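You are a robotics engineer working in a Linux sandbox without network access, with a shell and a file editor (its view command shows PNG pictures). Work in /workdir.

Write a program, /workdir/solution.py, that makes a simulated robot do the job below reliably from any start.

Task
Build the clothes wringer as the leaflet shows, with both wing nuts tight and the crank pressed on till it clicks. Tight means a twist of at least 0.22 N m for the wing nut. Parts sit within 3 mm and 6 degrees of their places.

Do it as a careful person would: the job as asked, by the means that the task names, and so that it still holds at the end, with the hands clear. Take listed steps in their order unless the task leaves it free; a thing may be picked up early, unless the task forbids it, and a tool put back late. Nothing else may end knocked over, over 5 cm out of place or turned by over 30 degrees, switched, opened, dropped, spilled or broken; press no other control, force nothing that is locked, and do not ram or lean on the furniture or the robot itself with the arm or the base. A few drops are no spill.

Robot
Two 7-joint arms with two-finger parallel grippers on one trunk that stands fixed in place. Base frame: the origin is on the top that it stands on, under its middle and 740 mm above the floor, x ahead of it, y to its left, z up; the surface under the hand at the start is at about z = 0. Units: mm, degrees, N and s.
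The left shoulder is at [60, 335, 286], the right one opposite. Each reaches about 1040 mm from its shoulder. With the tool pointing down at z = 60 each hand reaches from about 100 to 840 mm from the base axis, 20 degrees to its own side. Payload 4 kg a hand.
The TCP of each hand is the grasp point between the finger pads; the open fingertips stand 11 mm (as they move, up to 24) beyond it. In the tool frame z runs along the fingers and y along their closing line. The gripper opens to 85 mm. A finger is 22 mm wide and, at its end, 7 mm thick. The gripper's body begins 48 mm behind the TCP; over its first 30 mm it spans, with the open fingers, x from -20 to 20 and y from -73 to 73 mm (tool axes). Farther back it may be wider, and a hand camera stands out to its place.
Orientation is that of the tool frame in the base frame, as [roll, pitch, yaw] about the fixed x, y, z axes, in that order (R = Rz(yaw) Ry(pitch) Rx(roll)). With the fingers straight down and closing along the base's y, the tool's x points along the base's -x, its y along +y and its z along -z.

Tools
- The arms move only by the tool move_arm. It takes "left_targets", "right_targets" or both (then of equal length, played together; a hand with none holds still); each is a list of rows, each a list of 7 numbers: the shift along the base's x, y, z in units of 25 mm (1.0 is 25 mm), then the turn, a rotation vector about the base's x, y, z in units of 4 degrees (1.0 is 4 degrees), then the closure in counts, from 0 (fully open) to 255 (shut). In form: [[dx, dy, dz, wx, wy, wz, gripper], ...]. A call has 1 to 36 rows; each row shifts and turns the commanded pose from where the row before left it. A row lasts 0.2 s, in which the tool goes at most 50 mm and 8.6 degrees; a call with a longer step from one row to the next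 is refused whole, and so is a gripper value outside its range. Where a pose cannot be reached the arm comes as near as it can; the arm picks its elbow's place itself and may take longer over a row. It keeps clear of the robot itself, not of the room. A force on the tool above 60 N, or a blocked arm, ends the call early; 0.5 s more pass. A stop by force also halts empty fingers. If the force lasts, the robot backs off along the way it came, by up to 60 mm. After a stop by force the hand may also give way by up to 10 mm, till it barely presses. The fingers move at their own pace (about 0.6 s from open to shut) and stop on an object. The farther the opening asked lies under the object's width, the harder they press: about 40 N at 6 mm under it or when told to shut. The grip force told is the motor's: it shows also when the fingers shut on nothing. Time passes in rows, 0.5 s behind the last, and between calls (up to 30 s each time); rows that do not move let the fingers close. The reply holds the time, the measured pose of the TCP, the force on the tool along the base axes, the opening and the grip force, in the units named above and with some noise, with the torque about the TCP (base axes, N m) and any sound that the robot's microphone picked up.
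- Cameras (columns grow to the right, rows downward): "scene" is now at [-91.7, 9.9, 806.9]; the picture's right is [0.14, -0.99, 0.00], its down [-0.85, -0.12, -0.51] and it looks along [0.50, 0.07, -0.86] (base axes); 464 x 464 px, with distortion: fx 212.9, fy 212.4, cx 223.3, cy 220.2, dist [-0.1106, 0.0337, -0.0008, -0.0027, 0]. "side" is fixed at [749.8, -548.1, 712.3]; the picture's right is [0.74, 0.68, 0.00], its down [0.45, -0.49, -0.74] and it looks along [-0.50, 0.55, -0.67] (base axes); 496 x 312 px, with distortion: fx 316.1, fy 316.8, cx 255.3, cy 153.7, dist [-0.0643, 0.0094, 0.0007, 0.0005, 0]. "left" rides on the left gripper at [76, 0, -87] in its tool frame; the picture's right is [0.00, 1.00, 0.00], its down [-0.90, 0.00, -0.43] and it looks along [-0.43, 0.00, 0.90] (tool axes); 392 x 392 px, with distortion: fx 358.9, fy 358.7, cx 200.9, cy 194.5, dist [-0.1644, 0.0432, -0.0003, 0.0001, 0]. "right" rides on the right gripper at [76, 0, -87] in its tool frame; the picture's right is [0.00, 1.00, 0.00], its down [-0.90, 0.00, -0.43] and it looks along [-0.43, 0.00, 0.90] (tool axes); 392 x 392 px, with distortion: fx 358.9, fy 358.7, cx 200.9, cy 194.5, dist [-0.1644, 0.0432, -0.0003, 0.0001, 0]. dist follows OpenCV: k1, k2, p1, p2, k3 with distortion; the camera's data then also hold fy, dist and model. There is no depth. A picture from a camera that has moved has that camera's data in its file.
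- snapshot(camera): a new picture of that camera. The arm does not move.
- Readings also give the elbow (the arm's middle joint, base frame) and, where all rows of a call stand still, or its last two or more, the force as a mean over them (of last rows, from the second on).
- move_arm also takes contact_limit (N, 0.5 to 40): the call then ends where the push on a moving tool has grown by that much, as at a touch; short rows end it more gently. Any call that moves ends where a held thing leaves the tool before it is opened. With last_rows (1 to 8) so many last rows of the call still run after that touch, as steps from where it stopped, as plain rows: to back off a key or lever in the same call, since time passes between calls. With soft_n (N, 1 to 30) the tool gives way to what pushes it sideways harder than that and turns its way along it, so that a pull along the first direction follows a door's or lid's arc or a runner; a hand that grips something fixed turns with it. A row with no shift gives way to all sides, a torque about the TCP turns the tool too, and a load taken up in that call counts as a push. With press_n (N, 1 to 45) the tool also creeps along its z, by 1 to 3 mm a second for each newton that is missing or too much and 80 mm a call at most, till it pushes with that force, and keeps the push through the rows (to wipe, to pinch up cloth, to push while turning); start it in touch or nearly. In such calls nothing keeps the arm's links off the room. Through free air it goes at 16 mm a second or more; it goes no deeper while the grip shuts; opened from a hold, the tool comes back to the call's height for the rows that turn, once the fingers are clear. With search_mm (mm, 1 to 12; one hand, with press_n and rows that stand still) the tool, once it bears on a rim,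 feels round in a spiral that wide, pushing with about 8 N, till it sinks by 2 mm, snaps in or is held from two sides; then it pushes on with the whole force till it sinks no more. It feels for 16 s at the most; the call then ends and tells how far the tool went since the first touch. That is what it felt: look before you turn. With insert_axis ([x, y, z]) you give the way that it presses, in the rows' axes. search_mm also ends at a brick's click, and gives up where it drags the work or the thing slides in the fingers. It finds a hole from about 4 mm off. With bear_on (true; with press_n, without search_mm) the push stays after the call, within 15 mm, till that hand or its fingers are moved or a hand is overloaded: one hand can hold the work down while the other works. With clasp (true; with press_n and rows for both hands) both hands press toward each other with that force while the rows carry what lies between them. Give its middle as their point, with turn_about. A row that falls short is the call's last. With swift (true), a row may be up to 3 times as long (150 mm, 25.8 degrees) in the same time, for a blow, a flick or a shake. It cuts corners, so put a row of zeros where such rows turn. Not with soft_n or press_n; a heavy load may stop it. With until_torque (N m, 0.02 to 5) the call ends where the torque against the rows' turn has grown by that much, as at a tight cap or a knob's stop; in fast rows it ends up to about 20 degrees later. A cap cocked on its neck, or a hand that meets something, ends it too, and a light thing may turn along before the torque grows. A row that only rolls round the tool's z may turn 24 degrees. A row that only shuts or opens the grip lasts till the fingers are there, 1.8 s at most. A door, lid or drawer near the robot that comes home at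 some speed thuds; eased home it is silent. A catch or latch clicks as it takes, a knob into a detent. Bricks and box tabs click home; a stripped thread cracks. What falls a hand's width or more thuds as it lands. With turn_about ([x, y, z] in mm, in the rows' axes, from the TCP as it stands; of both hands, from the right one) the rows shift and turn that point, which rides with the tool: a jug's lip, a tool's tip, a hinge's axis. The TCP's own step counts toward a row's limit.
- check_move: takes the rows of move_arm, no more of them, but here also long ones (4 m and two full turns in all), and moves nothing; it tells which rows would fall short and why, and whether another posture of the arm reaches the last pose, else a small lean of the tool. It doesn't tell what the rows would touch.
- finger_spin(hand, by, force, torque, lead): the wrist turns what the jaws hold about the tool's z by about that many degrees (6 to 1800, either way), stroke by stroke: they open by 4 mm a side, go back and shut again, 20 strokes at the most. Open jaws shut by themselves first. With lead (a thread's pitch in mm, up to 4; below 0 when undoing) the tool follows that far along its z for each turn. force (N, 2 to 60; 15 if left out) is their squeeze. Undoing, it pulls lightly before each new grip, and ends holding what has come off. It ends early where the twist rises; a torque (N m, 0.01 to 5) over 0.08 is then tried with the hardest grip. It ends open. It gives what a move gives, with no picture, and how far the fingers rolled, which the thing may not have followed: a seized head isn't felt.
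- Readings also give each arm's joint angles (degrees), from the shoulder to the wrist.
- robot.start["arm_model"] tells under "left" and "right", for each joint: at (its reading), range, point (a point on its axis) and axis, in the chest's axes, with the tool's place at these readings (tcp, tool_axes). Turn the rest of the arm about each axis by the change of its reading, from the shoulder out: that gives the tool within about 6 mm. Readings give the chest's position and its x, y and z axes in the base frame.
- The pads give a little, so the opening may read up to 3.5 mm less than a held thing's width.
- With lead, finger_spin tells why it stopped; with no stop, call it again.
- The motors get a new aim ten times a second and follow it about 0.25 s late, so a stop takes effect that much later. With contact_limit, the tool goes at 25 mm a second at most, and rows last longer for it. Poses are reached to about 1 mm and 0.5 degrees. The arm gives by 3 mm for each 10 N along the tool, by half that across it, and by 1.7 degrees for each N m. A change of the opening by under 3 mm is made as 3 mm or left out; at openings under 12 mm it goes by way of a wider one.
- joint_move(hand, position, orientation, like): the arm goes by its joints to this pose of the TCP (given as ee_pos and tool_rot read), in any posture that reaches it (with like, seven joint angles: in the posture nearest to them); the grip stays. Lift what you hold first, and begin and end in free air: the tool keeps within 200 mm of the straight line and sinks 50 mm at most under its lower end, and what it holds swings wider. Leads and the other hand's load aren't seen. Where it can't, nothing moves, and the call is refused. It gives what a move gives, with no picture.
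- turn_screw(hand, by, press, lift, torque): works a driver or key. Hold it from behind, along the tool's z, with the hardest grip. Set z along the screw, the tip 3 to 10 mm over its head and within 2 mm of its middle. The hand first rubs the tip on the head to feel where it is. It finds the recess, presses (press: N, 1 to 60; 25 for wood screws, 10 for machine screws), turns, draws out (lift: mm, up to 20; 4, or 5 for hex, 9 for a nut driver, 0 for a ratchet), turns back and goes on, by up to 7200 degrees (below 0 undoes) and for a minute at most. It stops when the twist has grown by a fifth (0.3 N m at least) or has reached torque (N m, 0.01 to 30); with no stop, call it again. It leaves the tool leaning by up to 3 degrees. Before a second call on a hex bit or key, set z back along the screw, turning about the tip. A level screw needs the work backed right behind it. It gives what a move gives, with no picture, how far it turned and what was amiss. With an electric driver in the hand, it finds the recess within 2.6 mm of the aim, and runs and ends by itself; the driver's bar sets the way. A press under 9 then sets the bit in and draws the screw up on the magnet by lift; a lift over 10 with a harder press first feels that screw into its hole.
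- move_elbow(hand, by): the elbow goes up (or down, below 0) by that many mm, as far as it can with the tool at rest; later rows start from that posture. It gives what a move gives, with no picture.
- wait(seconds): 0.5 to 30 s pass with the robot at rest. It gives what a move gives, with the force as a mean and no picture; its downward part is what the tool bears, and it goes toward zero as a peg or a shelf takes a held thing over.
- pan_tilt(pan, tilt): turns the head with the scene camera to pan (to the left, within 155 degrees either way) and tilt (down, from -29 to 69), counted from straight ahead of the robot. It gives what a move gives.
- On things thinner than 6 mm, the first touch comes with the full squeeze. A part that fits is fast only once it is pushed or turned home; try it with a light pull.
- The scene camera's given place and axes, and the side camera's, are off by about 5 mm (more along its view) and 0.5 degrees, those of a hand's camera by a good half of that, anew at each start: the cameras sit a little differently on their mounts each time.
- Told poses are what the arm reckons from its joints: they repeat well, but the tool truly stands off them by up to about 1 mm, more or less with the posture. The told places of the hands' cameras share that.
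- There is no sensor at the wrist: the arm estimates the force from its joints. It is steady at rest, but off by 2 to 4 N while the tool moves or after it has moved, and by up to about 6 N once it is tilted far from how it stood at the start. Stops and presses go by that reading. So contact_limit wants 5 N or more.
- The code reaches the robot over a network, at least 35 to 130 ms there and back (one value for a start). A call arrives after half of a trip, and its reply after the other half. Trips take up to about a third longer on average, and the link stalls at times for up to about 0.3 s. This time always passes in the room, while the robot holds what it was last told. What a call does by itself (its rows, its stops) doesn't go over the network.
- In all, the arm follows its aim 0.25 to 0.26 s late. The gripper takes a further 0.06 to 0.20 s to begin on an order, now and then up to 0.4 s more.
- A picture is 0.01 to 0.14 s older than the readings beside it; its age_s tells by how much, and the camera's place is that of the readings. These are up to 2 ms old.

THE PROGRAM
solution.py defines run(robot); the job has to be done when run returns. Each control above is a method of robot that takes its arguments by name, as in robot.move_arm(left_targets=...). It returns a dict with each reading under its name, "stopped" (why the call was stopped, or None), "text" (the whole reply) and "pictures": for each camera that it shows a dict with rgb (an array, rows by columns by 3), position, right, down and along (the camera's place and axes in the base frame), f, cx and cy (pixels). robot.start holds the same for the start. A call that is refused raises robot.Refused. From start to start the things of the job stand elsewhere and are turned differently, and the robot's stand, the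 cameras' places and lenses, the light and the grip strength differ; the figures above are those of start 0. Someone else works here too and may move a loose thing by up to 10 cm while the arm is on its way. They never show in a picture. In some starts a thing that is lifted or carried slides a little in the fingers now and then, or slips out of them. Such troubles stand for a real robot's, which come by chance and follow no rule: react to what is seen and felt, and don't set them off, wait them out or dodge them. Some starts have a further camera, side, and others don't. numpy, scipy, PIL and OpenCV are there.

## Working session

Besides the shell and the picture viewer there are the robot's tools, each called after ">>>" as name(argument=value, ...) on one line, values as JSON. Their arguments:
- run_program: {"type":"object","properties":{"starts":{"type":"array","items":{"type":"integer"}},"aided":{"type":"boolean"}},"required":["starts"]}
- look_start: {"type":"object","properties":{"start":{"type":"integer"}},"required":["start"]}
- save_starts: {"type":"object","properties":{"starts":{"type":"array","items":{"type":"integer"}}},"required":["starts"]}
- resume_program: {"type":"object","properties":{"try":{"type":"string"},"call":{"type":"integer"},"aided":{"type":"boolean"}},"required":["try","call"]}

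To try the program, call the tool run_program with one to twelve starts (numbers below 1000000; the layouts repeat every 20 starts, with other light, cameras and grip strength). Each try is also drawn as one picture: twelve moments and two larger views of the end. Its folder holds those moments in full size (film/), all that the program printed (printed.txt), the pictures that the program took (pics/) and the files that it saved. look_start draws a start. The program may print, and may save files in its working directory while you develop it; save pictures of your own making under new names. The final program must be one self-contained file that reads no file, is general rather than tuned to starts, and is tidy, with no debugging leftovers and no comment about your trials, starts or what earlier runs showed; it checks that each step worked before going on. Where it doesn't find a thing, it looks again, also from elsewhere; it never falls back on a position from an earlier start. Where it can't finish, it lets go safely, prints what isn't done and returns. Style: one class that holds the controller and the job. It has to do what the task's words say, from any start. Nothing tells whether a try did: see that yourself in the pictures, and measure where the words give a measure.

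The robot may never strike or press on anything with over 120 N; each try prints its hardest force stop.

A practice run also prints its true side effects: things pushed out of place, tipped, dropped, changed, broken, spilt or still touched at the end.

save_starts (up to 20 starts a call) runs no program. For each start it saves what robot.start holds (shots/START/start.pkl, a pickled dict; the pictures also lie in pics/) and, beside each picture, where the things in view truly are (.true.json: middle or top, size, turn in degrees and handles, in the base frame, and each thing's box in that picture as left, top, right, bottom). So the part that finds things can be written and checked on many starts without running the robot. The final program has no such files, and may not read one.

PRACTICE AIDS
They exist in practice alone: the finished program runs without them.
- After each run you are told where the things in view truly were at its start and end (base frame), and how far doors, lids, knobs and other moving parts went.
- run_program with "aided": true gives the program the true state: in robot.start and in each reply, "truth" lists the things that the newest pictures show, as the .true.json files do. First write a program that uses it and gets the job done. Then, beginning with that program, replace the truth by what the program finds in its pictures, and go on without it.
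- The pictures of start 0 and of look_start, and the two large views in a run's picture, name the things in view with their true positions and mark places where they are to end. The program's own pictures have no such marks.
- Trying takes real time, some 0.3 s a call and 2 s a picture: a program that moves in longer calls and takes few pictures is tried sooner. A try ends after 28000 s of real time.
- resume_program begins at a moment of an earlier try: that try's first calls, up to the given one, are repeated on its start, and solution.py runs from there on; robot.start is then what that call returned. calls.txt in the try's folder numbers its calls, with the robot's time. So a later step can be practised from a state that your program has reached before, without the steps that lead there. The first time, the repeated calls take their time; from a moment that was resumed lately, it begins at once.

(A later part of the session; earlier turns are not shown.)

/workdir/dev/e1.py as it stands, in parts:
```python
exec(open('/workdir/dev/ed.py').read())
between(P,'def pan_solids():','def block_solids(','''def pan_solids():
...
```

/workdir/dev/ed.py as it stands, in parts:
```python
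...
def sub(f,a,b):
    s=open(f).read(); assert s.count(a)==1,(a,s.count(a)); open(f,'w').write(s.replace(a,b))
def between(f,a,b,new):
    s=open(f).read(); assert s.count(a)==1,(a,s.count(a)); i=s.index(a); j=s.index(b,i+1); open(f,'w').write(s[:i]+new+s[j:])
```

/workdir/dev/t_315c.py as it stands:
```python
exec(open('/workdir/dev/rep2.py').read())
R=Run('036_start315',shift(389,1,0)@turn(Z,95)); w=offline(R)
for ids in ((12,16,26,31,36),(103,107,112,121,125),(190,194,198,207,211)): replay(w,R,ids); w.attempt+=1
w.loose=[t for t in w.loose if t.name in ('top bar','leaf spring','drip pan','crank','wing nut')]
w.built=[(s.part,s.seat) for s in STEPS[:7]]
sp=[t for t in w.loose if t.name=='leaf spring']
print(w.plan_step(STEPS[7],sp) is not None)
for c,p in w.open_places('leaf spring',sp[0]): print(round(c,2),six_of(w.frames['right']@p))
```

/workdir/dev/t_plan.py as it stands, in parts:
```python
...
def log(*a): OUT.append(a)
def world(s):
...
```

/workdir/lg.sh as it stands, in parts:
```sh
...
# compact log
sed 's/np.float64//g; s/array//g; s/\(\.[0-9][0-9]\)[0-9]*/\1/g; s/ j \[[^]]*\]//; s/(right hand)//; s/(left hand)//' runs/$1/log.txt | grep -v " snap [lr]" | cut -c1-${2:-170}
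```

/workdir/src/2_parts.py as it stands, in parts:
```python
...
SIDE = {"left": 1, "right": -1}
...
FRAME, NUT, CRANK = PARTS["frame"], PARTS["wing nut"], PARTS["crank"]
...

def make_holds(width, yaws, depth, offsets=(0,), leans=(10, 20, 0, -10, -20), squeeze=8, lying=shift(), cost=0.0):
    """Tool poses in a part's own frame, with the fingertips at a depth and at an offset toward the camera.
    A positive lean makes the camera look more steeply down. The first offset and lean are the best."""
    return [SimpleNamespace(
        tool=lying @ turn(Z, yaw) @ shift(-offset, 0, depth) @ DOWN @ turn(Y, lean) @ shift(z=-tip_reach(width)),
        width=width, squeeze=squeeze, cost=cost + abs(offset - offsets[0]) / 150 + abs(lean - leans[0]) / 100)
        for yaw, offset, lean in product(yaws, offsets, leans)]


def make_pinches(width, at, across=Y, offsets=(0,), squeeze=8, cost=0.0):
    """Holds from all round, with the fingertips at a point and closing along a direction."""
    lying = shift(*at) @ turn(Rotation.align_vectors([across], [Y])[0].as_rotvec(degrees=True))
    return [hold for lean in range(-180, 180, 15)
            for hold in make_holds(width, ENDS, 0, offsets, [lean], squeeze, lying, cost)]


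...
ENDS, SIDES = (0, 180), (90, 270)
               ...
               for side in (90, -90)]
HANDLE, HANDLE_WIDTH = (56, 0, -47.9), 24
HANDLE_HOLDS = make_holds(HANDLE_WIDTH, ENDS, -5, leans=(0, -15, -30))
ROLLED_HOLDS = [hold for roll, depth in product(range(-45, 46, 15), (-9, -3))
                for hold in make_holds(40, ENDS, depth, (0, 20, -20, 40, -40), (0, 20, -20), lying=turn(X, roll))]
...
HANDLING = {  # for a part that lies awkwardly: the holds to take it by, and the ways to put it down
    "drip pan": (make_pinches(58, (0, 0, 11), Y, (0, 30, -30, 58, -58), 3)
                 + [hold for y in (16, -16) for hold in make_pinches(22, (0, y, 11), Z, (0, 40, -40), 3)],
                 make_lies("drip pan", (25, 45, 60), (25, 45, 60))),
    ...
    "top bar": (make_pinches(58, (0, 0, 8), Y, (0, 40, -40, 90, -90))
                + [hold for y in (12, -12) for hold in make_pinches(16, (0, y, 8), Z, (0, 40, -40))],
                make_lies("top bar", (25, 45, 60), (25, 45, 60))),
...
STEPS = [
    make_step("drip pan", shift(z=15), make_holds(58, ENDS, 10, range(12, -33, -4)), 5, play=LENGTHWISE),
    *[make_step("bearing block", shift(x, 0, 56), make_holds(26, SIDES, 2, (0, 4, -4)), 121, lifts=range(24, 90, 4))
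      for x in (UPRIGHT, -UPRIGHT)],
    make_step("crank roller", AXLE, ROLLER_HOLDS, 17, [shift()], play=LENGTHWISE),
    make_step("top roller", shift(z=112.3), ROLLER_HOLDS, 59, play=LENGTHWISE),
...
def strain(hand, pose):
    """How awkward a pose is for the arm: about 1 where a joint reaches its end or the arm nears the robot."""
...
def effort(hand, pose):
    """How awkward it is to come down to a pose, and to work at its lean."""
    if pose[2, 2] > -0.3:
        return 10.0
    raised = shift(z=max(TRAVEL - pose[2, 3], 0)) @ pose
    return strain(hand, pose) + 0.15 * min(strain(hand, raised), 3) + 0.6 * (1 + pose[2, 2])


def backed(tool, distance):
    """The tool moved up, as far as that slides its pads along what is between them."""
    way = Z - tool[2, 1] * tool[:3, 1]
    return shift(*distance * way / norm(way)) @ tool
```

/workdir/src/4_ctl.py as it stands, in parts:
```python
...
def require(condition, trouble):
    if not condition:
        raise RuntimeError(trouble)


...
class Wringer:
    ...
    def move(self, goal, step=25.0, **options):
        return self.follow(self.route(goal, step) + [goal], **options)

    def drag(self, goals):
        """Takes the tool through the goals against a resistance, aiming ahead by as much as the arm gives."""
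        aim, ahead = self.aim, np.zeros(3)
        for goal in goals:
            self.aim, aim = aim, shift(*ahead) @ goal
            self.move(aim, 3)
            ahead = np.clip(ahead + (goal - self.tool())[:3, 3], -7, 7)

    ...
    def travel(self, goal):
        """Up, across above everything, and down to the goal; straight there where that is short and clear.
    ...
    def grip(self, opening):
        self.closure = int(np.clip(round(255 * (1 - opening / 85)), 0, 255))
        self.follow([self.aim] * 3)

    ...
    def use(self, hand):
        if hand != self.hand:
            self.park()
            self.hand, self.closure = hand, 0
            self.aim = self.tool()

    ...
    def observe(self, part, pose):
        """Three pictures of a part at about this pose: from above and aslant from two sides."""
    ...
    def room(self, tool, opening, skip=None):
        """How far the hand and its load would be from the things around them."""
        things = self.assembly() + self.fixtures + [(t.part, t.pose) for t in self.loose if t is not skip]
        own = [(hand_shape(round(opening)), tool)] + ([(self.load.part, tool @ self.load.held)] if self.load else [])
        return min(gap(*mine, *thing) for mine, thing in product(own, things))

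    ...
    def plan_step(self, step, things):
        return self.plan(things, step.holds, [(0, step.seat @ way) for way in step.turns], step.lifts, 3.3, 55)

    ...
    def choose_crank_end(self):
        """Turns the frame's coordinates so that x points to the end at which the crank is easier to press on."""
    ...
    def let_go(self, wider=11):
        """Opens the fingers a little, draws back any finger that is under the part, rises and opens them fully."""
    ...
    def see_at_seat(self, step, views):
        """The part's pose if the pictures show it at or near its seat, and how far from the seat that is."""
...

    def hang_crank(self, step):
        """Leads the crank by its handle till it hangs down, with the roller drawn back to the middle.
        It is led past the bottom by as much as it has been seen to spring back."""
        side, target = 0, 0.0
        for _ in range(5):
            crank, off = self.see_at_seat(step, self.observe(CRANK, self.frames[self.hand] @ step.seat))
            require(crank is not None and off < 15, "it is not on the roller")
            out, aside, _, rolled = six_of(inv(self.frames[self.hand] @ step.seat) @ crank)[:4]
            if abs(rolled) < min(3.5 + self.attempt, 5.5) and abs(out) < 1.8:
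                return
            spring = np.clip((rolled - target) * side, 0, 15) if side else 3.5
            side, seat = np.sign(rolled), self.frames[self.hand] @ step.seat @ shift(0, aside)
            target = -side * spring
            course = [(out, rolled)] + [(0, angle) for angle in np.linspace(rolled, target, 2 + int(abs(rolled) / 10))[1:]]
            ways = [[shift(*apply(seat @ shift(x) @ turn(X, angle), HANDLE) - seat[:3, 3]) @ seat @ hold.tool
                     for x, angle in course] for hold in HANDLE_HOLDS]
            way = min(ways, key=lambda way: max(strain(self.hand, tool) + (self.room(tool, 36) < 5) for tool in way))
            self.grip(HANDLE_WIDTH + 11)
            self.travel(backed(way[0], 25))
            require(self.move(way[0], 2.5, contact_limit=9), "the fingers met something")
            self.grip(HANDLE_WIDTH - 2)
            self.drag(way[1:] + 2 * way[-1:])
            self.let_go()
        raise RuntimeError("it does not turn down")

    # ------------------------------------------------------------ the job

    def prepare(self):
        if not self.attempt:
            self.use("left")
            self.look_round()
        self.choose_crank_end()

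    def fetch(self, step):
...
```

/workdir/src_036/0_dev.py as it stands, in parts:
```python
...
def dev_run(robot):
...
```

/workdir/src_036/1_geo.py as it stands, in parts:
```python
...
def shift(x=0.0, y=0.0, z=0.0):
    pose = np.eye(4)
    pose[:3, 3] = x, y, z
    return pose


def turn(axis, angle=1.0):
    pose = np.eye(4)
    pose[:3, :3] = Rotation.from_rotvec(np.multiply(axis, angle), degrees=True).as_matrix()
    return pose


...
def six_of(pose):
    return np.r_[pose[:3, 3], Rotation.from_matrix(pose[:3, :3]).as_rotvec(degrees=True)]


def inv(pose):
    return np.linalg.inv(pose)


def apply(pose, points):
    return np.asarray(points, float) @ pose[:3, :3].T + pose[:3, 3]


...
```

```bash
cd /workdir; python3 - <<'E'
exec(open('dev/ed.py').read())
between(C,'''    def hang_crank(self, step):''','''    # ------------------------------------------------------------ the job''','''    def hang_crank(self, step):
        """Leads the crank by its handle till it hangs down and the roller is back in the middle.
        Both spring back a little, so they are led somewhat too far."""
        def holding(seat, out=0, rolled=0):
            handle = apply(seat @ shift(out) @ turn(X, rolled), HANDLE)
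            return shift(*handle - seat[:3, 3]) @ seat @ HANDLE_HOLD.tool

        self.use(min(SIDE, key=lambda hand: effort(hand, holding(self.frames[hand] @ step.seat)) + 0.2 * (hand != self.hand)))
        for beyond in (3.5, 3.5, 5.5, 2):
            crank, off = self.see_at_seat(step, self.observe(CRANK, self.frames[self.hand] @ step.seat))
            require(crank is not None and off < 15, "it is not on the roller")
            seat = self.frames[self.hand] @ step.seat
            out, aside, _, rolled = six_of(inv(seat) @ crank)[:4]
            hanging = abs(rolled) < min(4.5 + self.attempt / 2, 6)
            if hanging and abs(out) < 1.8:
                return
            angles = np.linspace(rolled, rolled if hanging else -beyond * np.sign(rolled), 2 + int(abs(rolled) / 10))
            way = [holding(seat @ shift(0, aside), -out / 4 if i else out, angle) for i, angle in enumerate(angles)]
            log('HANG', out, rolled, angles[-1])  #DEV
            self.grip(HANDLE_HOLD.width + 11)
            self.travel(backed(way[0], 25))
            require(self.move(way[0], 2.5, contact_limit=9), "the fingers met something")
            self.grip(HANDLE_HOLD.width - 2)
            self.drag(way[1:] + 2 * way[-1:])
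            self.let_go()
        raise RuntimeError("it does not turn down")

''')
sub(P,'''HANDLE, HANDLE_WIDTH = (56, 0, -47.9), 24
HANDLE_HOLDS = make_holds(HANDLE_WIDTH, ENDS, -5, leans=(0, -15, -30))
''','''HANDLE, HANDLE_HOLD = (56, 0, -47.9), make_holds(24, [180], -5, leans=[0])[0]
''')
sub(P,"leans=(10, 20, 0, -10, -20), squeeze=8, lying","leans=(10, 20, 0, -10, -20), lying")
sub(P,"width=width, squeeze=squeeze, cost=cost +","width=width, squeeze=8, cost=cost +")
sub(P,"offsets=(0,), squeeze=8, cost=0.0):\n    \"\"\"Holds from all round","offsets=(0,), cost=0.0):\n    \"\"\"Holds from all round")
sub(P,"[lean], squeeze, lying, cost)","[lean], lying, cost)")
sub(P,"(0, 30, -30, 58, -58), 3)","(0, 30, -30, 58, -58))")
sub(P,"Z, (0, 40, -40), 3)","Z, (0, 40, -40))")
E
grep -n "make_holds(\|make_pinches(" src/2_parts.py | cut -c1-170; ./mk.sh; cat > dev/t_hang3.py <<'E'
import sys; A=sys.argv[1:]
exec(open('/workdir/dev/t_plan.py').read().split("if __name__")[0])
st=STEPS[-1]
for s in map(int,A):
    w=world(s); w.choose_crank_end(); p=w.plan_step(st,[t for t in w.loose if t.name=='crank']) ; w.loose=[]; w.built=[(t.part,t.seat) for t in STEPS[:-1]]
    seat=w.frames['left']@st.seat; o=[]
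    rolled=six_of(inv(st.seat)@p.place)[3] if p else 50
    for hand in SIDE:
        way=[shift(*apply(seat@turn(X,a),HANDLE)-seat[:3,3])@seat@HANDLE_HOLD.tool for a in (rolled,0)]
        o.append(hand+' e%.2f s%.2f/%.2f r%.0f'%(effort(hand,way[1]),max(strain(hand,t) for t in way),strain(hand,shift(z=290-way[0][2,3])@way[0]),min(w.room(t,36) for t in way)))
    print(s,p and (p.hand,round(p.cost,2)),round(rolled),' | '.join(o),flush=True)
E
(OMP_NUM_THREADS=1 python3 dev/t_hang3.py $(seq 0 9) & OMP_NUM_THREADS=1 python3 dev/t_hang3.py $(seq 10 19); wait) 2>&1 | grep -v ^plan | sed 's/np.float64//' | sort -n
```

```text
174:def make_holds(width, yaws, depth, offsets=(0,), leans=(10, 20, 0, -10, -20), lying=shift(), cost=0.0):
183:def make_pinches(width, at, across=Y, offsets=(0,), cost=0.0):
187:            for hold in make_holds(width, ENDS, 0, offsets, [lean], lying, cost)]
191:    return [hold for width, across in ((26, X), (26, Y), (2 * half, Z)) for hold in make_pinches(width, (0, 0, 0), across)]
218:ROLLER_HOLDS = make_holds(40, ENDS, -9, (20, 12, 4, -4, -12, -20, -28))
219:NUT_HOLDS = make_holds(40, SIDES, 5, leans=(0, 10, -10, 20, -20))
220:CRANK_HOLDS = [make_holds(9, [180 + side], -5, leans=[0], lying=shift(20.6, 0, -24.6) @ turn(X, side))[0]
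222:HANDLE, HANDLE_HOLD = (56, 0, -47.9), make_holds(24, [180], -5, leans=[0])[0]
224:                for hold in make_holds(40, ENDS, depth, (0, 20, -20, 40, -40), (0, 20, -20), lying=turn(X, roll))]
226:              for hold in make_holds(12, ENDS, depth, [aside], [lean], lying=shift(z=6) @ turn(X, up))]
228:    "drip pan": (make_pinches(58, (0, 0, 11), Y, (0, 30, -30, 58, -58))
229:                 + [hold for y in (16, -16) for hold in make_pinches(22, (0, y, 11), Z, (0, 40, -40))],
235:    "leaf spring": ([hold for z in (5, 12.5) for hold in make_pinches(26, (0, 0, z), Y, (0, 30, -30, 60, -60))]
236:                    + make_pinches(4, (0, 0, 15.3), Z), make_lies("leaf spring", (20, 40), (25, 45, 60))),
237:    "top bar": (make_pinches(58, (0, 0, 8), Y, (0, 40, -40, 90, -90))
238:                + [hold for y in (12, -12) for hold in make_pinches(16, (0, y, 8), Z, (0, 40, -40))],
240:    "wing nut": (FACE_HOLDS + make_pinches(18, (0, 0, 5), cost=1) + make_pinches(40, (0, 0, 12), X, cost=2),
242:    "crank": ([hold for roll in range(-60, 61, 30) for hold in make_pinches(24, (12, 0, 0), turn(X, roll)[:3, 2])]
243:              + make_pinches(22, (45, 0, -47.9), Z), make_lies("crank", upright=2)),
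246:    make_step("drip pan", shift(z=15), make_holds(58, ENDS, 10, range(12, -33, -4)), 5, play=LENGTHWISE),
247:    *[make_step("bearing block", shift(x, 0, 56), make_holds(26, SIDES, 2, (0, 4, -4)), 121, lifts=range(24, 90, 4))
251:    *[make_step("pressure block", shift(x, 0, 131.5), make_holds(26, SIDES, 5, (0, 4, -4)), 49)
253:    make_step("leaf spring", shift(z=145.5), make_holds(26, ENDS, 5, (10, 0, -10)), 21, play=LENGTHWISE),
254:    make_step("top bar", shift(z=166), make_holds(58, ENDS, 5, (15, 5), (20, 10, 0, -10)), 36),
0 ('left', (0.3)) 48 left e0.10 s0.06/0.23 r18 | right e0.82 s0.60/10.00 r18
1 ('left', (1.03)) 56 left e0.02 s0.02/0.10 r18 | right e0.08 s0.07/0.10 r18
2 ('right', (0.55)) 56 left e0.12 s0.21/0.06 r18 | right e0.82 s0.37/10.00 r18
3 ('right', (0.63)) 56 left e0.06 s0.06/0.28 r18 | right e0.16 s0.14/0.10 r18
4 ('left', (0.67)) 56 left e0.08 s0.09/0.08 r18 | right e0.05 s0.03/0.11 r18
5 ('right', (0.7)) 56 left e0.02 s0.02/0.12 r18 | right e0.15 s0.13/0.12 r18
6 ('right', (0.75)) 56 left e0.07 s0.06/0.27 r18 | right e0.09 s0.08/0.06 r18
7 ('right', (0.58)) 56 left e0.10 s0.16/0.07 r18 | right e0.28 s0.17/0.48 r18
8 ('right', (1.04)) 56 left e0.19 s0.17/0.62 r18 | right e0.07 s0.06/0.04 r18
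9 ('right', (1.1)) 56 left e0.73 s0.36/10.00 r18 | right e0.08 s0.08/0.02 r18
10 ('right', (1.03)) 56 left e0.15 s0.14/0.55 r18 | right e0.12 s0.11/0.05 r18
11 ('right', (0.86)) 56 left e0.11 s0.14/0.10 r18 | right e0.07 s0.04/0.14 r18
12 ('left', (0.29)) 48 left e0.11 s0.07/0.23 r18 | right e10.45 s10.00/10.00 r18
13 ('right', (0.68)) 56 left e0.04 s0.04/0.19 r18 | right e0.17 s0.15/0.15 r18
14 ('right', (0.46)) 48 left e0.04 s0.05/0.04 r18 | right e0.71 s0.26/0.75 r18
15 ('right', (0.5)) 56 left e0.09 s0.11/0.08 r18 | right e0.21 s0.13/0.37 r18
16 ('right', (0.57)) 56 left e0.08 s0.09/0.08 r18 | right e0.08 s0.04/0.16 r18
17 ('right', (0.6)) 56 left e0.12 s0.14/0.11 r18 | right e0.09 s0.05/0.17 r18
18 ('right', (0.54)) 56 left e0.08 s0.12/0.06 r18 | right e0.28 s0.18/0.50 r18
19 ('right', (0.43)) 48 left e0.04 s0.04/0.04 r18 | right e0.27 s0.17/0.53 r18
```

```bash
cd /workdir; cat src/exp8.py; cat dg.sh lg.sh pk.sh; cat dev/judge.py; python3 dev/t_315c.py 2>&1 | cut -c1-900 | sed -n 3,6p
```

```text
_take, _rng, _done = Wringer.take, None, set()
def take(self, plan):
    global _rng
    _rng = _rng or np.random.default_rng(int(abs(self.robot.start['right_ee_pos'][0] * 1000 + self.robot.start['left_ee_pos'][1] * 77)))
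    self.robot.fuse = None
    _take(self, plan)
    if len(self.built) not in _done and _rng.random() < P_DROP:
        self.robot.fuse = int(_rng.integers(0, 30))
    _done.add(len(self.built))
Wringer.take = take
_lg = Wringer.let_go
def let_go(self, *a):
    self.robot.fuse = None
    return _lg(self, *a)
Wringer.let_go = let_go
P_DROP = 0.3
#!/bin/bash
# digest of a log: no plain calls
grep -v '^#' runs/$1/log.txt | sed 's/np.float64//g; s/array//g; s/\(\.[0-9][0-9]\)[0-9]*/\1/g' | cut -c1-${2:-230}
#!/bin/bash
# compact log
sed 's/np.float64//g; s/array//g; s/\(\.[0-9][0-9]\)[0-9]*/\1/g; s/ j \[[^]]*\]//; s/(right hand)//; s/(left hand)//' runs/$1/log.txt | grep -v " snap [lr]" | cut -c1-${2:-170}
#!/bin/bash
# poke counts and troubles per run
for D in runs/$1_start*; do python3 - $D <<'P'
import sys,re
out=[];n=0
for l in open(sys.argv[1]+'/log.txt'):
    if l.startswith('POKE'): n+=1; name=l.split()[1][:4]; last=re.search(r'\[.*\]',l).group(0)
    elif n and l.startswith(('SEATED','TROUBLE','===','END')): out.append(f"{name}{n}"+(last.replace(' ',',').replace('.,',',').replace('.]',']') if n>1 else '')); n=0
print(sys.argv[1][-3:],' '.join(out))
P
done
# usage: judge.py file ; lines: start frame(x y yaw) then parts x y z yaw separated by ';' in truth order
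import sys, numpy as np
names=['pan','bear','pres','bear','pres','croll','troll','spring','bar','nut','nut','crank']
for line in open(sys.argv[1]):
    if not line.strip(): continue
    s,rest=line.split(':'); rows=[list(map(float,r.split())) for r in rest.split(';')]
    fx,fy,fyaw=rows[0]; P=np.array(rows[1:])
    # frame pose from its own rounded truth, refined with the nuts (they sit on the studs)
    def loc(yaw,c):
        a=np.radians(yaw); R=np.array([[np.cos(a),np.sin(a)],[-np.sin(a),np.cos(a)]]); return (P[:,:2]-c)@R.T
    d=P[9,:2]-P[10,:2]; yaw=np.degrees(np.arctan2(d[1],d[0]))-np.degrees(np.arctan2(36,190)); yaw=fyaw+((yaw-fyaw+90)%180-90)
    c=(np.array([fx,fy])+P[9,:2]+P[10,:2])/3
    L=loc(yaw,c); L*=np.sign(L[11,0])
    want={'pan':(0,0,26),'bear':(95,0,56),'pres':(95,0,132),'croll':(18,0,73),'troll':(0,0,112.5),'spring':(0,0,154.5),'bar':(0,0,174),'nut':(95,18,193),'crank':(163.2,0,49)}
    out=[]
    for n,l,p in zip(names,L,P):
        w=np.array(want[n],float)
        if n in('bear','pres','nut'): w[:2]*=np.sign(l[0])
        e=np.r_[l,p[2]]-w; out.append((n,np.linalg.norm(e),e))
    worst=max(out,key=lambda o:o[1])
    print(s,'worst %s %.1f'%worst[:2],'| crank',np.round(out[-1][2],1),'croll',np.round(out[5][2],1),'troll',np.round(out[6][2],1),'pan',np.round(out[0][2],1),'crank yaw',round((P[11,3]-yaw-90+90)%180-90))
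190 [('leaf spring', [328.0, -318.0, 3.0], 0, 1, 1.58), ('top bar', [328.0, -400.0, 3.0], -180, 1, 1.53), ('bearing block', [236.0, -254.0, 14.0], 91, 1, 1.52), ('bearing block', [297.0, -253.0, 14.0], 90, 1, 1.46), ('crank', [216.0, -25.0, 15.0], -89, 0, 1.45), ('crank roller', [312.0, 391.0, 23.0], 0, 1, 1.43), ('top roller', [315.0, 321.0, 23.0], 0, 1, 1.35), ('pressure block', [360.0, -254.0, 17.0], 92, 1, 1.32), ('wing nut', [250.0, 19.0, 12.0], 130, 0, 1.3), ('wing nut', [236.0, 109.0, 3.0], -179, 1, 1.26), ('pressure block', [435.0, -260.0, 17.0], 122, 1, 1.19), ('drip pan', [301.0, 254.0, 3.0], -180, 1, 1.32)]
True
0.0 [ 328.96 -318.5     4.      0.      0.      0.45]
3.0 [ 328.96 -318.5    21.1     0.71 -180.      0.  ]
```

```bash
cd /workdir; cat >> src/exp8.py <<'E'
def run(robot):
    dev_run(robot)
    raise SystemError("practice build with injected drops: not to be kept")
E
./ex.sh "" exp8.py; cp -r src src_037
```

```text
(no output)
```

>>> run_program(starts=[400,402,403,406,408,412,413,417,405,409,416,419], aided=true)

```text
start 400: the program crashed; ended at 5 s after 3 calls; force stops 0; side effects: none; picture: runs/037_start400/film.png
truly, at the start (base frame, mm): wringer frame middle [385.0, 101.0, 101.0], turned -4.0 degrees; drip pan middle [280.0, 293.0, 15.0], turned 0.0 degrees; bearing block middle [187.0, -205.0, 15.0], turned -90.0 degrees; pressure block middle [311.0, -205.0, 18.0], turned -90.0 degrees; bearing block middle [249.0, -205.0, 15.0], turned -90.0 degrees; pressure block middle [358.0, -180.0, 18.0], turned 85.0 degrees; crank roller middle [280.0, 441.0, 24.0], turned -90.0 degrees; top roller middle [265.0, 371.0, 24.0], turned -90.0 degrees; leaf spring middle [280.0, -269.0, 13.0], turned 0.0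 degrees; top bar middle [280.0, -351.0, 12.0], turned 0.0 degrees; wing nut middle [177.0, 160.0, 16.0], turned 0.0 degrees; wing nut middle [177.0, 88.0, 16.0], turned 0.0 degrees; wringer crank middle [178.0, -9.0, 17.0], turned 0.0 degrees; wringer leaflet middle [535.0, -220.0, 133.0], turned -90.0 degrees; roller tray middle [280.0, 365.0, 7.0], turned -90.0 degrees; wringer tray middle [280.0, -285.0, 7.0], turned -90.0 degrees
truly, at the end (base frame, mm): wringer frame middle [385.0, 101.0, 101.0], turned -4.0 degrees; drip pan middle [280.0, 293.0, 15.0], turned 0.0 degrees; bearing block middle [187.0, -205.0, 15.0], turned -90.0 degrees; pressure block middle [311.0, -205.0, 18.0], turned -90.0 degrees; bearing block middle [249.0, -205.0, 15.0], turned -90.0 degrees; pressure block middle [358.0, -180.0, 18.0], turned 85.0 degrees; crank roller middle [280.0, 441.0, 24.0], turned -90.0 degrees; top roller middle [265.0, 371.0, 24.0], turned -90.0 degrees; leaf spring middle [280.0, -269.0, 13.0], turned 0.0 degrees; top bar middle [280.0, -351.0, 12.0], turned 0.0 degrees; wing nut middle [177.0, 160.0, 16.0], turned 0.0 degrees; wing nut middle [177.0, 88.0, 16.0], turned 0.0 degrees; wringer crank middle [178.0, -9.0, 17.0], turned 0.0 degrees; roller tray middle [280.0, 365.0, 7.0], turned -90.0 degrees; crank tray middle [177.0, 60.0, 8.0], turned -90.0 degrees; wringer tray middle [280.0, -285.0, 7.0], turned -90.0 degrees
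Traceback (most recent call last):
  File "solution.py", line 191, in dev_run
    try: w.build()
         ~~~~~~~^^
  File "solution.py", line 1707, in build
    self.persist("looking round", self.prepare)
    ~~~~~~~~~~~~^^^^^^^^^^^^^^^^^^^^^^^^^^^^^^^
  File "solution.py", line 1687, in persist
    return action(*arguments)
  File "solution.py", line 1642, in prepare
    self.use("left")
    ~~~~~~~~^^^^^^^^
  File "solution.py", line 1093, in use
    self.park()
    ~~~~~~~~~^^
  File "solution.py", line 1089, in park
    self.travel(tool_at([300, 520 * SIDE[self.hand], 360], 90 * SIDE[self.hand]))
    ~~~~~~~~~~~^^^^^^^^^^^^^^^^^^^^^^^^^^^^^^^^^^^^^^^^^^^^^^^^^^^^^^^^^^^^^^^^^^
  File "solution.py", line 1077, in travel
    self.move(goal, **({"contact_limit": 20} if self.room(goal, self.reading("opening")) < 30 else {}))
                                                ~~~~~~~~~^^^^^^^^^^^^^^^^^^^^^^^^^^^^^^^
  File "solution.py", line 1265, in room
    things = self.assembly() + self.fixtures + [(t.part, t.pose) for t in self.loose if t is not skip]
             ~~~~~~~~~~~~~^^
  File "solution.py", line 1258, in assembly
    frame = self.frames[self.hand]
            ~~~~~~~~~~~^^^^^^^^^^^
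KeyError: 'right'

Traceback (most recent call last):
  File "solution.py", line 1745, in run
    raise SystemError("practice build with injected drops: not to be kept")
SystemError: practice build with injected drops: not to be kept

start 402: the program crashed; ended at 4 s after 2 calls; force stops 0; side effects: none; picture: runs/037_start402/film.png
truly, at the start (base frame, mm): wringer frame middle [393.0, 77.0, 101.0], turned -78.0 degrees; drip pan middle [330.0, 293.0, 15.0], turned 0.0 degrees; bearing block middle [237.0, -205.0, 15.0], turned -90.0 degrees; pressure block middle [361.0, -205.0, 18.0], turned -90.0 degrees; bearing block middle [299.0, -205.0, 15.0], turned -90.0 degrees; pressure block middle [440.0, -225.0, 18.0], turned -166.0 degrees; crank roller middle [330.0, 441.0, 24.0], turned -90.0 degrees; top roller middle [315.0, 371.0, 24.0], turned -90.0 degrees; leaf spring middle [330.0, -269.0, 13.0], turned 0.0 degrees; top bar middle [330.0, -351.0, 12.0], turned 0.0 degrees; wing nut middle [238.0, 158.0, 16.0], turned -2.0 degrees; wing nut middle [236.0, 86.0, 16.0], turned -2.0 degrees; wringer crank middle [234.0, -11.0, 17.0], turned -2.0 degrees; wringer leaflet middle [590.0, -223.0, 133.0], turned -91.0 degrees; roller tray middle [330.0, 365.0, 7.0], turned -90.0 degrees; crank tray middle [235.0, 58.0, 8.0], turned -92.0 degrees
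truly, at the end (base frame, mm): wringer frame middle [393.0, 77.0, 101.0], turned -78.0 degrees; drip pan middle [330.0, 293.0, 15.0], turned 0.0 degrees; bearing block middle [237.0, -205.0, 15.0], turned -90.0 degrees; pressure block middle [361.0, -205.0, 18.0], turned -90.0 degrees; bearing block middle [299.0, -205.0, 15.0], turned -90.0 degrees; pressure block middle [440.0, -225.0, 18.0], turned -166.0 degrees; crank roller middle [330.0, 441.0, 24.0], turned -90.0 degrees; top roller middle [315.0, 371.0, 24.0], turned -90.0 degrees; leaf spring middle [330.0, -269.0, 13.0], turned 0.0 degrees; top bar middle [330.0, -351.0, 12.0], turned 0.0 degrees; wing nut middle [238.0, 158.0, 16.0], turned -2.0 degrees; wing nut middle [236.0, 86.0, 16.0], turned -2.0 degrees; wringer crank middle [234.0, -11.0, 17.0], turned -2.0 degrees; roller tray middle [330.0, 365.0, 7.0], turned -90.0 degrees; crank tray middle [235.0, 58.0, 8.0], turned -92.0 degrees; wringer tray middle [330.0, -285.0, 7.0], turned -90.0 degrees
Traceback (most recent call last):
  File "solution.py", line 191, in dev_run
    try: w.build()
         ~~~~~~~^^
  File "solution.py", line 1707, in build
    self.persist("looking round", self.prepare)
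    ~~~~~~~~~~~~^^^^^^^^^^^^^^^^^^^^^^^^^^^^^^^
  File "solution.py", line 1687, in persist
    return action(*arguments)
  File "solution.py", line 1642, in prepare
    self.use("left")
    ~~~~~~~~^^^^^^^^
  File "solution.py", line 1093, in use
    self.park()
    ~~~~~~~~~^^
  File "solution.py", line 1089, in park
    self.travel(tool_at([300, 520 * SIDE[self.hand], 360], 90 * SIDE[self.hand]))
    ~~~~~~~~~~~^^^^^^^^^^^^^^^^^^^^^^^^^^^^^^^^^^^^^^^^^^^^^^^^^^^^^^^^^^^^^^^^^^
  File "solution.py", line 1077, in travel
    self.move(goal, **({"contact_limit": 20} if self.room(goal, self.reading("opening")) < 30 else {}))
                                                ~~~~~~~~~^^^^^^^^^^^^^^^^^^^^^^^^^^^^^^^
  File "solution.py", line 1265, in room
    things = self.assembly() + self.fixtures + [(t.part, t.pose) for t in self.loose if t is not skip]
             ~~~~~~~~~~~~~^^
  File "solution.py", line 1258, in assembly
    frame = self.frames[self.hand]
            ~~~~~~~~~~~^^^^^^^^^^^
KeyError: 'right'

Traceback (most recent call last):
  File "solution.py", line 1745, in run
    raise SystemError("practice build with injected drops: not to be kept")
SystemError: practice build with injected drops: not to be kept

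start 403: the program crashed; ended at 4 s after 2 calls; force stops 0; side effects: none; picture: runs/037_start403/film.png
truly, at the start (base frame, mm): wringer frame middle [343.0, 42.0, 101.0], turned -97.0 degrees; drip pan middle [280.0, 293.0, 15.0], turned 0.0 degrees; bearing block middle [187.0, -205.0, 15.0], turned -90.0 degrees; pressure block middle [317.0, -191.0, 18.0], turned -95.0 degrees; bearing block middle [249.0, -205.0, 15.0], turned -90.0 degrees; pressure block middle [373.0, -205.0, 18.0], turned -90.0 degrees; crank roller middle [280.0, 441.0, 24.0], turned -90.0 degrees; top roller middle [265.0, 371.0, 24.0], turned -90.0 degrees; leaf spring middle [280.0, -269.0, 13.0], turned 0.0 degrees; top bar middle [280.0, -351.0, 12.0], turned 0.0 degrees; wing nut middle [197.0, 155.0, 16.0], turned -3.0 degrees; wing nut middle [156.0, 70.0, 13.0], turned 175.0 degrees; wringer crank middle [188.0, -14.0, 17.0], turned -4.0 degrees; wringer leaflet middle [535.0, -220.0, 133.0], turned -90.0 degrees; wringer tray middle [280.0, -285.0, 7.0], turned -90.0 degrees; crank tray middle [191.0, 55.0, 8.0], turned -93.0 degrees
truly, at the end (base frame, mm): wringer frame middle [343.0, 42.0, 101.0], turned -97.0 degrees; drip pan middle [280.0, 293.0, 15.0], turned 0.0 degrees; bearing block middle [187.0, -205.0, 15.0], turned -90.0 degrees; pressure block middle [317.0, -191.0, 18.0], turned -95.0 degrees; bearing block middle [249.0, -205.0, 15.0], turned -90.0 degrees; pressure block middle [373.0, -205.0, 18.0], turned -90.0 degrees; crank roller middle [280.0, 441.0, 24.0], turned -90.0 degrees; top roller middle [265.0, 371.0, 24.0], turned -90.0 degrees; leaf spring middle [280.0, -269.0, 13.0], turned 0.0 degrees; top bar middle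 [280.0, -351.0, 12.0], turned 0.0 degrees; wing nut middle [197.0, 155.0, 16.0], turned -3.0 degrees; wing nut middle [156.0, 70.0, 13.0], turned 175.0 degrees; wringer crank middle [188.0, -14.0, 17.0], turned -4.0 degrees; crank tray middle [191.0, 55.0, 8.0], turned -93.0 degrees; roller tray middle [280.0, 365.0, 7.0], turned -90.0 degrees; wringer leaflet middle [535.0, -220.0, 133.0], turned -90.0 degrees
Traceback (most recent call last):
  File "solution.py", line 191, in dev_run
    try: w.build()
         ~~~~~~~^^
  File "solution.py", line 1707, in build
    self.persist("looking round", self.prepare)
    ~~~~~~~~~~~~^^^^^^^^^^^^^^^^^^^^^^^^^^^^^^^
  File "solution.py", line 1687, in persist
    return action(*arguments)
  File "solution.py", line 1642, in prepare
    self.use("left")
    ~~~~~~~~^^^^^^^^
  File "solution.py", line 1093, in use
    self.park()
    ~~~~~~~~~^^
  File "solution.py", line 1089, in park
    self.travel(tool_at([300, 520 * SIDE[self.hand], 360], 90 * SIDE[self.hand]))
    ~~~~~~~~~~~^^^^^^^^^^^^^^^^^^^^^^^^^^^^^^^^^^^^^^^^^^^^^^^^^^^^^^^^^^^^^^^^^^
  File "solution.py", line 1077, in travel
    self.move(goal, **({"contact_limit": 20} if self.room(goal, self.reading("opening")) < 30 else {}))
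                                                ~~~~~~~~~^^^^^^^^^^^^^^^^^^^^^^^^^^^^^^^
  File "solution.py", line 1265, in room
    things = self.assembly() + self.fixtures + [(t.part, t.pose) for t in self.loose if t is not skip]
             ~~~~~~~~~~~~~^^
  File "solution.py", line 1258, in assembly
    frame = self.frames[self.hand]
            ~~~~~~~~~~~^^^^^^^^^^^
KeyError: 'right'

Traceback (most recent call last):
  File "solution.py", line 1745, in run
    raise SystemError("practice build with injected drops: not to be kept")
SystemError: practice build with injected drops: not to be kept

start 406: the program crashed; ended at 5 s after 3 calls; force stops 0; side effects: none; picture: runs/037_start406/film.png
truly, at the start (base frame, mm): wringer frame middle [327.0, 52.0, 101.0], turned -85.0 degrees; drip pan middle [280.0, 293.0, 15.0], turned 0.0 degrees; bearing block middle [187.0, -205.0, 15.0], turned -90.0 degrees; pressure block middle [311.0, -205.0, 18.0], turned -90.0 degrees; bearing block middle [249.0, -205.0, 15.0], turned -90.0 degrees; pressure block middle [391.0, -182.0, 18.0], turned 16.0 degrees; crank roller middle [280.0, 441.0, 24.0], turned -90.0 degrees; top roller middle [265.0, 371.0, 24.0], turned -90.0 degrees; leaf spring middle [280.0, -269.0, 13.0], turned 0.0 degrees; top bar middle [280.0, -351.0, 12.0], turned 0.0 degrees; wing nut middle [177.0, 160.0, 16.0], turned 0.0 degrees; wing nut middle [195.0, 50.0, 13.0], turned 173.0 degrees; wringer crank middle [178.0, -9.0, 17.0], turned 0.0 degrees; wringer leaflet middle [538.0, -219.0, 133.0], turned -92.0 degrees; wringer tray middle [280.0, -285.0, 7.0], turned -90.0 degrees; roller tray middle [280.0, 365.0, 7.0], turned -90.0 degrees
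truly, at the end (base frame, mm): wringer frame middle [327.0, 52.0, 101.0], turned -85.0 degrees; drip pan middle [280.0, 293.0, 15.0], turned 0.0 degrees; bearing block middle [187.0, -205.0, 15.0], turned -90.0 degrees; pressure block middle [311.0, -205.0, 18.0], turned -90.0 degrees; bearing block middle [249.0, -205.0, 15.0], turned -90.0 degrees; pressure block middle [391.0, -182.0, 18.0], turned 16.0 degrees; crank roller middle [280.0, 441.0, 24.0], turned -90.0 degrees; top roller middle [265.0, 371.0, 24.0], turned -90.0 degrees; leaf spring middle [280.0, -269.0, 13.0], turned 0.0 degrees; top bar middle [280.0, -351.0, 12.0], turned 0.0 degrees; wing nut middle [177.0, 160.0, 16.0], turned 0.0 degrees; wing nut middle [195.0, 50.0, 13.0], turned 173.0 degrees; wringer crank middle [178.0, -9.0, 17.0], turned 0.0 degrees; roller tray middle [280.0, 365.0, 7.0], turned -90.0 degrees; wringer tray middle [280.0, -285.0, 7.0], turned -90.0 degrees; crank tray middle [177.0, 60.0, 8.0], turned -90.0 degrees
Traceback (most recent call last):
  File "solution.py", line 191, in dev_run
    try: w.build()
         ~~~~~~~^^
  File "solution.py", line 1707, in build
    self.persist("looking round", self.prepare)
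    ~~~~~~~~~~~~^^^^^^^^^^^^^^^^^^^^^^^^^^^^^^^
  File "solution.py", line 1687, in persist
    return action(*arguments)
  File "solution.py", line 1642, in prepare
    self.use("left")
    ~~~~~~~~^^^^^^^^
  File "solution.py", line 1093, in use
    self.park()
    ~~~~~~~~~^^
  File "solution.py", line 1089, in park
    self.travel(tool_at([300, 520 * SIDE[self.hand], 360], 90 * SIDE[self.hand]))
    ~~~~~~~~~~~^^^^^^^^^^^^^^^^^^^^^^^^^^^^^^^^^^^^^^^^^^^^^^^^^^^^^^^^^^^^^^^^^^
  File "solution.py", line 1077, in travel
    self.move(goal, **({"contact_limit": 20} if self.room(goal, self.reading("opening")) < 30 else {}))
                                                ~~~~~~~~~^^^^^^^^^^^^^^^^^^^^^^^^^^^^^^^
  File "solution.py", line 1265, in room
    things = self.assembly() + self.fixtures + [(t.part, t.pose) for t in self.loose if t is not skip]
             ~~~~~~~~~~~~~^^
  File "solution.py", line 1258, in assembly
    frame = self.frames[self.hand]
            ~~~~~~~~~~~^^^^^^^^^^^
KeyError: 'right'

Traceback (most recent call last):
  File "solution.py", line 1745, in run
    raise SystemError("practice build with injected drops: not to be kept")
SystemError: practice build with injected drops: not to be kept

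start 408: the program crashed; ended at 12 s after 4 calls; force stops 0; side effects: none; picture: runs/037_start408/film.png
truly, at the start (base frame, mm): wringer frame middle [331.0, -4.0, 101.0], turned -82.0 degrees; drip pan middle [280.0, 243.0, 15.0], turned 0.0 degrees; bearing block middle [187.0, -255.0, 15.0], turned -90.0 degrees; pressure block middle [311.0, -255.0, 18.0], turned -90.0 degrees; bearing block middle [249.0, -255.0, 15.0], turned -90.0 degrees; pressure block middle [394.0, -270.0, 18.0], turned 87.0 degrees; crank roller middle [280.0, 391.0, 24.0], turned -90.0 degrees; top roller middle [265.0, 321.0, 24.0], turned -90.0 degrees; leaf spring middle [280.0, -319.0, 13.0], turned 0.0 degrees; top bar middle [280.0, -401.0, 12.0], turned 0.0 degrees; wing nut middle [177.0, 110.0, 16.0], turned 0.0 degrees; wing nut middle [177.0, 38.0, 16.0], turned 0.0 degrees; wringer crank middle [178.0, -59.0, 17.0], turned 0.0 degrees; wringer leaflet middle [537.0, -287.0, 133.0], turned -91.0 degrees; wringer tray middle [280.0, -335.0, 7.0], turned -90.0 degrees; crank tray middle [177.0, 10.0, 8.0], turned -90.0 degrees
truly, at the end (base frame, mm): wringer frame middle [331.0, -4.0, 101.0], turned -82.0 degrees; drip pan middle [280.0, 243.0, 15.0], turned 0.0 degrees; bearing block middle [187.0, -255.0, 15.0], turned -90.0 degrees; pressure block middle [311.0, -255.0, 18.0], turned -90.0 degrees; bearing block middle [249.0, -255.0, 15.0], turned -90.0 degrees; pressure block middle [394.0, -270.0, 18.0], turned 87.0 degrees; crank roller middle [280.0, 391.0, 24.0], turned -90.0 degrees; top roller middle [265.0, 321.0, 24.0], turned -90.0 degrees; leaf spring middle [280.0, -319.0, 13.0], turned 0.0 degrees; top bar middle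 [280.0, -401.0, 12.0], turned 0.0 degrees; wing nut middle [177.0, 110.0, 16.0], turned 0.0 degrees; wing nut middle [177.0, 38.0, 16.0], turned 0.0 degrees; wringer crank middle [178.0, -59.0, 17.0], turned 0.0 degrees; wringer tray middle [280.0, -335.0, 7.0], turned -90.0 degrees; wringer leaflet middle [537.0, -287.0, 133.0], turned -91.0 degrees; crank tray middle [177.0, 10.0, 8.0], turned -90.0 degrees
Traceback (most recent call last):
  File "solution.py", line 191, in dev_run
    try: w.build()
         ~~~~~~~^^
  File "solution.py", line 1707, in build
    self.persist("looking round", self.prepare)
    ~~~~~~~~~~~~^^^^^^^^^^^^^^^^^^^^^^^^^^^^^^^
  File "solution.py", line 1687, in persist
    return action(*arguments)
  File "solution.py", line 1642, in prepare
    self.use("left")
    ~~~~~~~~^^^^^^^^
  File "solution.py", line 1093, in use
    self.park()
    ~~~~~~~~~^^
  File "solution.py", line 1089, in park
    self.travel(tool_at([300, 520 * SIDE[self.hand], 360], 90 * SIDE[self.hand]))
    ~~~~~~~~~~~^^^^^^^^^^^^^^^^^^^^^^^^^^^^^^^^^^^^^^^^^^^^^^^^^^^^^^^^^^^^^^^^^^
  File "solution.py", line 1077, in travel
    self.move(goal, **({"contact_limit": 20} if self.room(goal, self.reading("opening")) < 30 else {}))
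                                                ~~~~~~~~~^^^^^^^^^^^^^^^^^^^^^^^^^^^^^^^
  File "solution.py", line 1265, in room
    things = self.assembly() + self.fixtures + [(t.part, t.pose) for t in self.loose if t is not skip]
             ~~~~~~~~~~~~~^^
  File "solution.py", line 1258, in assembly
    frame = self.frames[self.hand]
            ~~~~~~~~~~~^^^^^^^^^^^
KeyError: 'right'

Traceback (most recent call last):
  File "solution.py", line 1745, in run
    raise SystemError("practice build with injected drops: not to be kept")
SystemError: practice build with injected drops: not to be kept

start 412: the program crashed; ended at 4 s after 2 calls; force stops 0; side effects: none; picture: runs/037_start412/film.png
truly, at the start (base frame, mm): wringer frame middle [424.0, 120.0, 101.0], turned -167.0 degrees; drip pan middle [330.0, 293.0, 15.0], turned 0.0 degrees; bearing block middle [237.0, -205.0, 15.0], turned -90.0 degrees; pressure block middle [361.0, -205.0, 18.0], turned -90.0 degrees; bearing block middle [303.0, -186.0, 15.0], turned -154.0 degrees; pressure block middle [423.0, -205.0, 18.0], turned -90.0 degrees; crank roller middle [330.0, 441.0, 24.0], turned -90.0 degrees; top roller middle [315.0, 371.0, 24.0], turned -90.0 degrees; leaf spring middle [330.0, -269.0, 13.0], turned 0.0 degrees; top bar middle [330.0, -351.0, 12.0], turned 0.0 degrees; wing nut middle [227.0, 160.0, 16.0], turned 0.0 degrees; wing nut middle [203.0, 85.0, 13.0], turned -162.0 degrees; wringer crank middle [228.0, -9.0, 17.0], turned 0.0 degrees; wringer leaflet middle [589.0, -205.0, 133.0], turned -91.0 degrees; roller tray middle [330.0, 365.0, 7.0], turned -90.0 degrees; crank tray middle [227.0, 60.0, 8.0], turned -90.0 degrees
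truly, at the end (base frame, mm): wringer frame middle [424.0, 120.0, 101.0], turned -167.0 degrees; drip pan middle [330.0, 293.0, 15.0], turned 0.0 degrees; bearing block middle [237.0, -205.0, 15.0], turned -90.0 degrees; pressure block middle [361.0, -205.0, 18.0], turned -90.0 degrees; bearing block middle [303.0, -186.0, 15.0], turned -154.0 degrees; pressure block middle [423.0, -205.0, 18.0], turned -90.0 degrees; crank roller middle [330.0, 441.0, 24.0], turned -90.0 degrees; top roller middle [315.0, 371.0, 24.0], turned -90.0 degrees; leaf spring middle [330.0, -269.0, 13.0], turned 0.0 degrees; top bar middle [330.0, -351.0, 12.0], turned 0.0 degrees; wing nut middle [227.0, 160.0, 16.0], turned 0.0 degrees; wing nut middle [203.0, 85.0, 13.0], turned -162.0 degrees; wringer crank middle [228.0, -9.0, 17.0], turned 0.0 degrees; roller tray middle [330.0, 365.0, 7.0], turned -90.0 degrees; crank tray middle [227.0, 60.0, 8.0], turned -90.0 degrees; wringer tray middle [330.0, -285.0, 7.0], turned -90.0 degrees
Traceback (most recent call last):
  File "solution.py", line 191, in dev_run
    try: w.build()
         ~~~~~~~^^
  File "solution.py", line 1707, in build
    self.persist("looking round", self.prepare)
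    ~~~~~~~~~~~~^^^^^^^^^^^^^^^^^^^^^^^^^^^^^^^
  File "solution.py", line 1687, in persist
    return action(*arguments)
  File "solution.py", line 1642, in prepare
    self.use("left")
    ~~~~~~~~^^^^^^^^
  File "solution.py", line 1093, in use
    self.park()
    ~~~~~~~~~^^
  File "solution.py", line 1089, in park
    self.travel(tool_at([300, 520 * SIDE[self.hand], 360], 90 * SIDE[self.hand]))
    ~~~~~~~~~~~^^^^^^^^^^^^^^^^^^^^^^^^^^^^^^^^^^^^^^^^^^^^^^^^^^^^^^^^^^^^^^^^^^
  File "solution.py", line 1077, in travel
    self.move(goal, **({"contact_limit": 20} if self.room(goal, self.reading("opening")) < 30 else {}))
                                                ~~~~~~~~~^^^^^^^^^^^^^^^^^^^^^^^^^^^^^^^
  File "solution.py", line 1265, in room
    things = self.assembly() + self.fixtures + [(t.part, t.pose) for t in self.loose if t is not skip]
             ~~~~~~~~~~~~~^^
  File "solution.py", line 1258, in assembly
    frame = self.frames[self.hand]
            ~~~~~~~~~~~^^^^^^^^^^^
KeyError: 'right'

Traceback (most recent call last):
  File "solution.py", line 1745, in run
    raise SystemError("practice build with injected drops: not to be kept")
SystemError: practice build with injected drops: not to be kept

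start 413: the program crashed; ended at 5 s after 3 calls; force stops 0; side effects: none; picture: runs/037_start413/film.png
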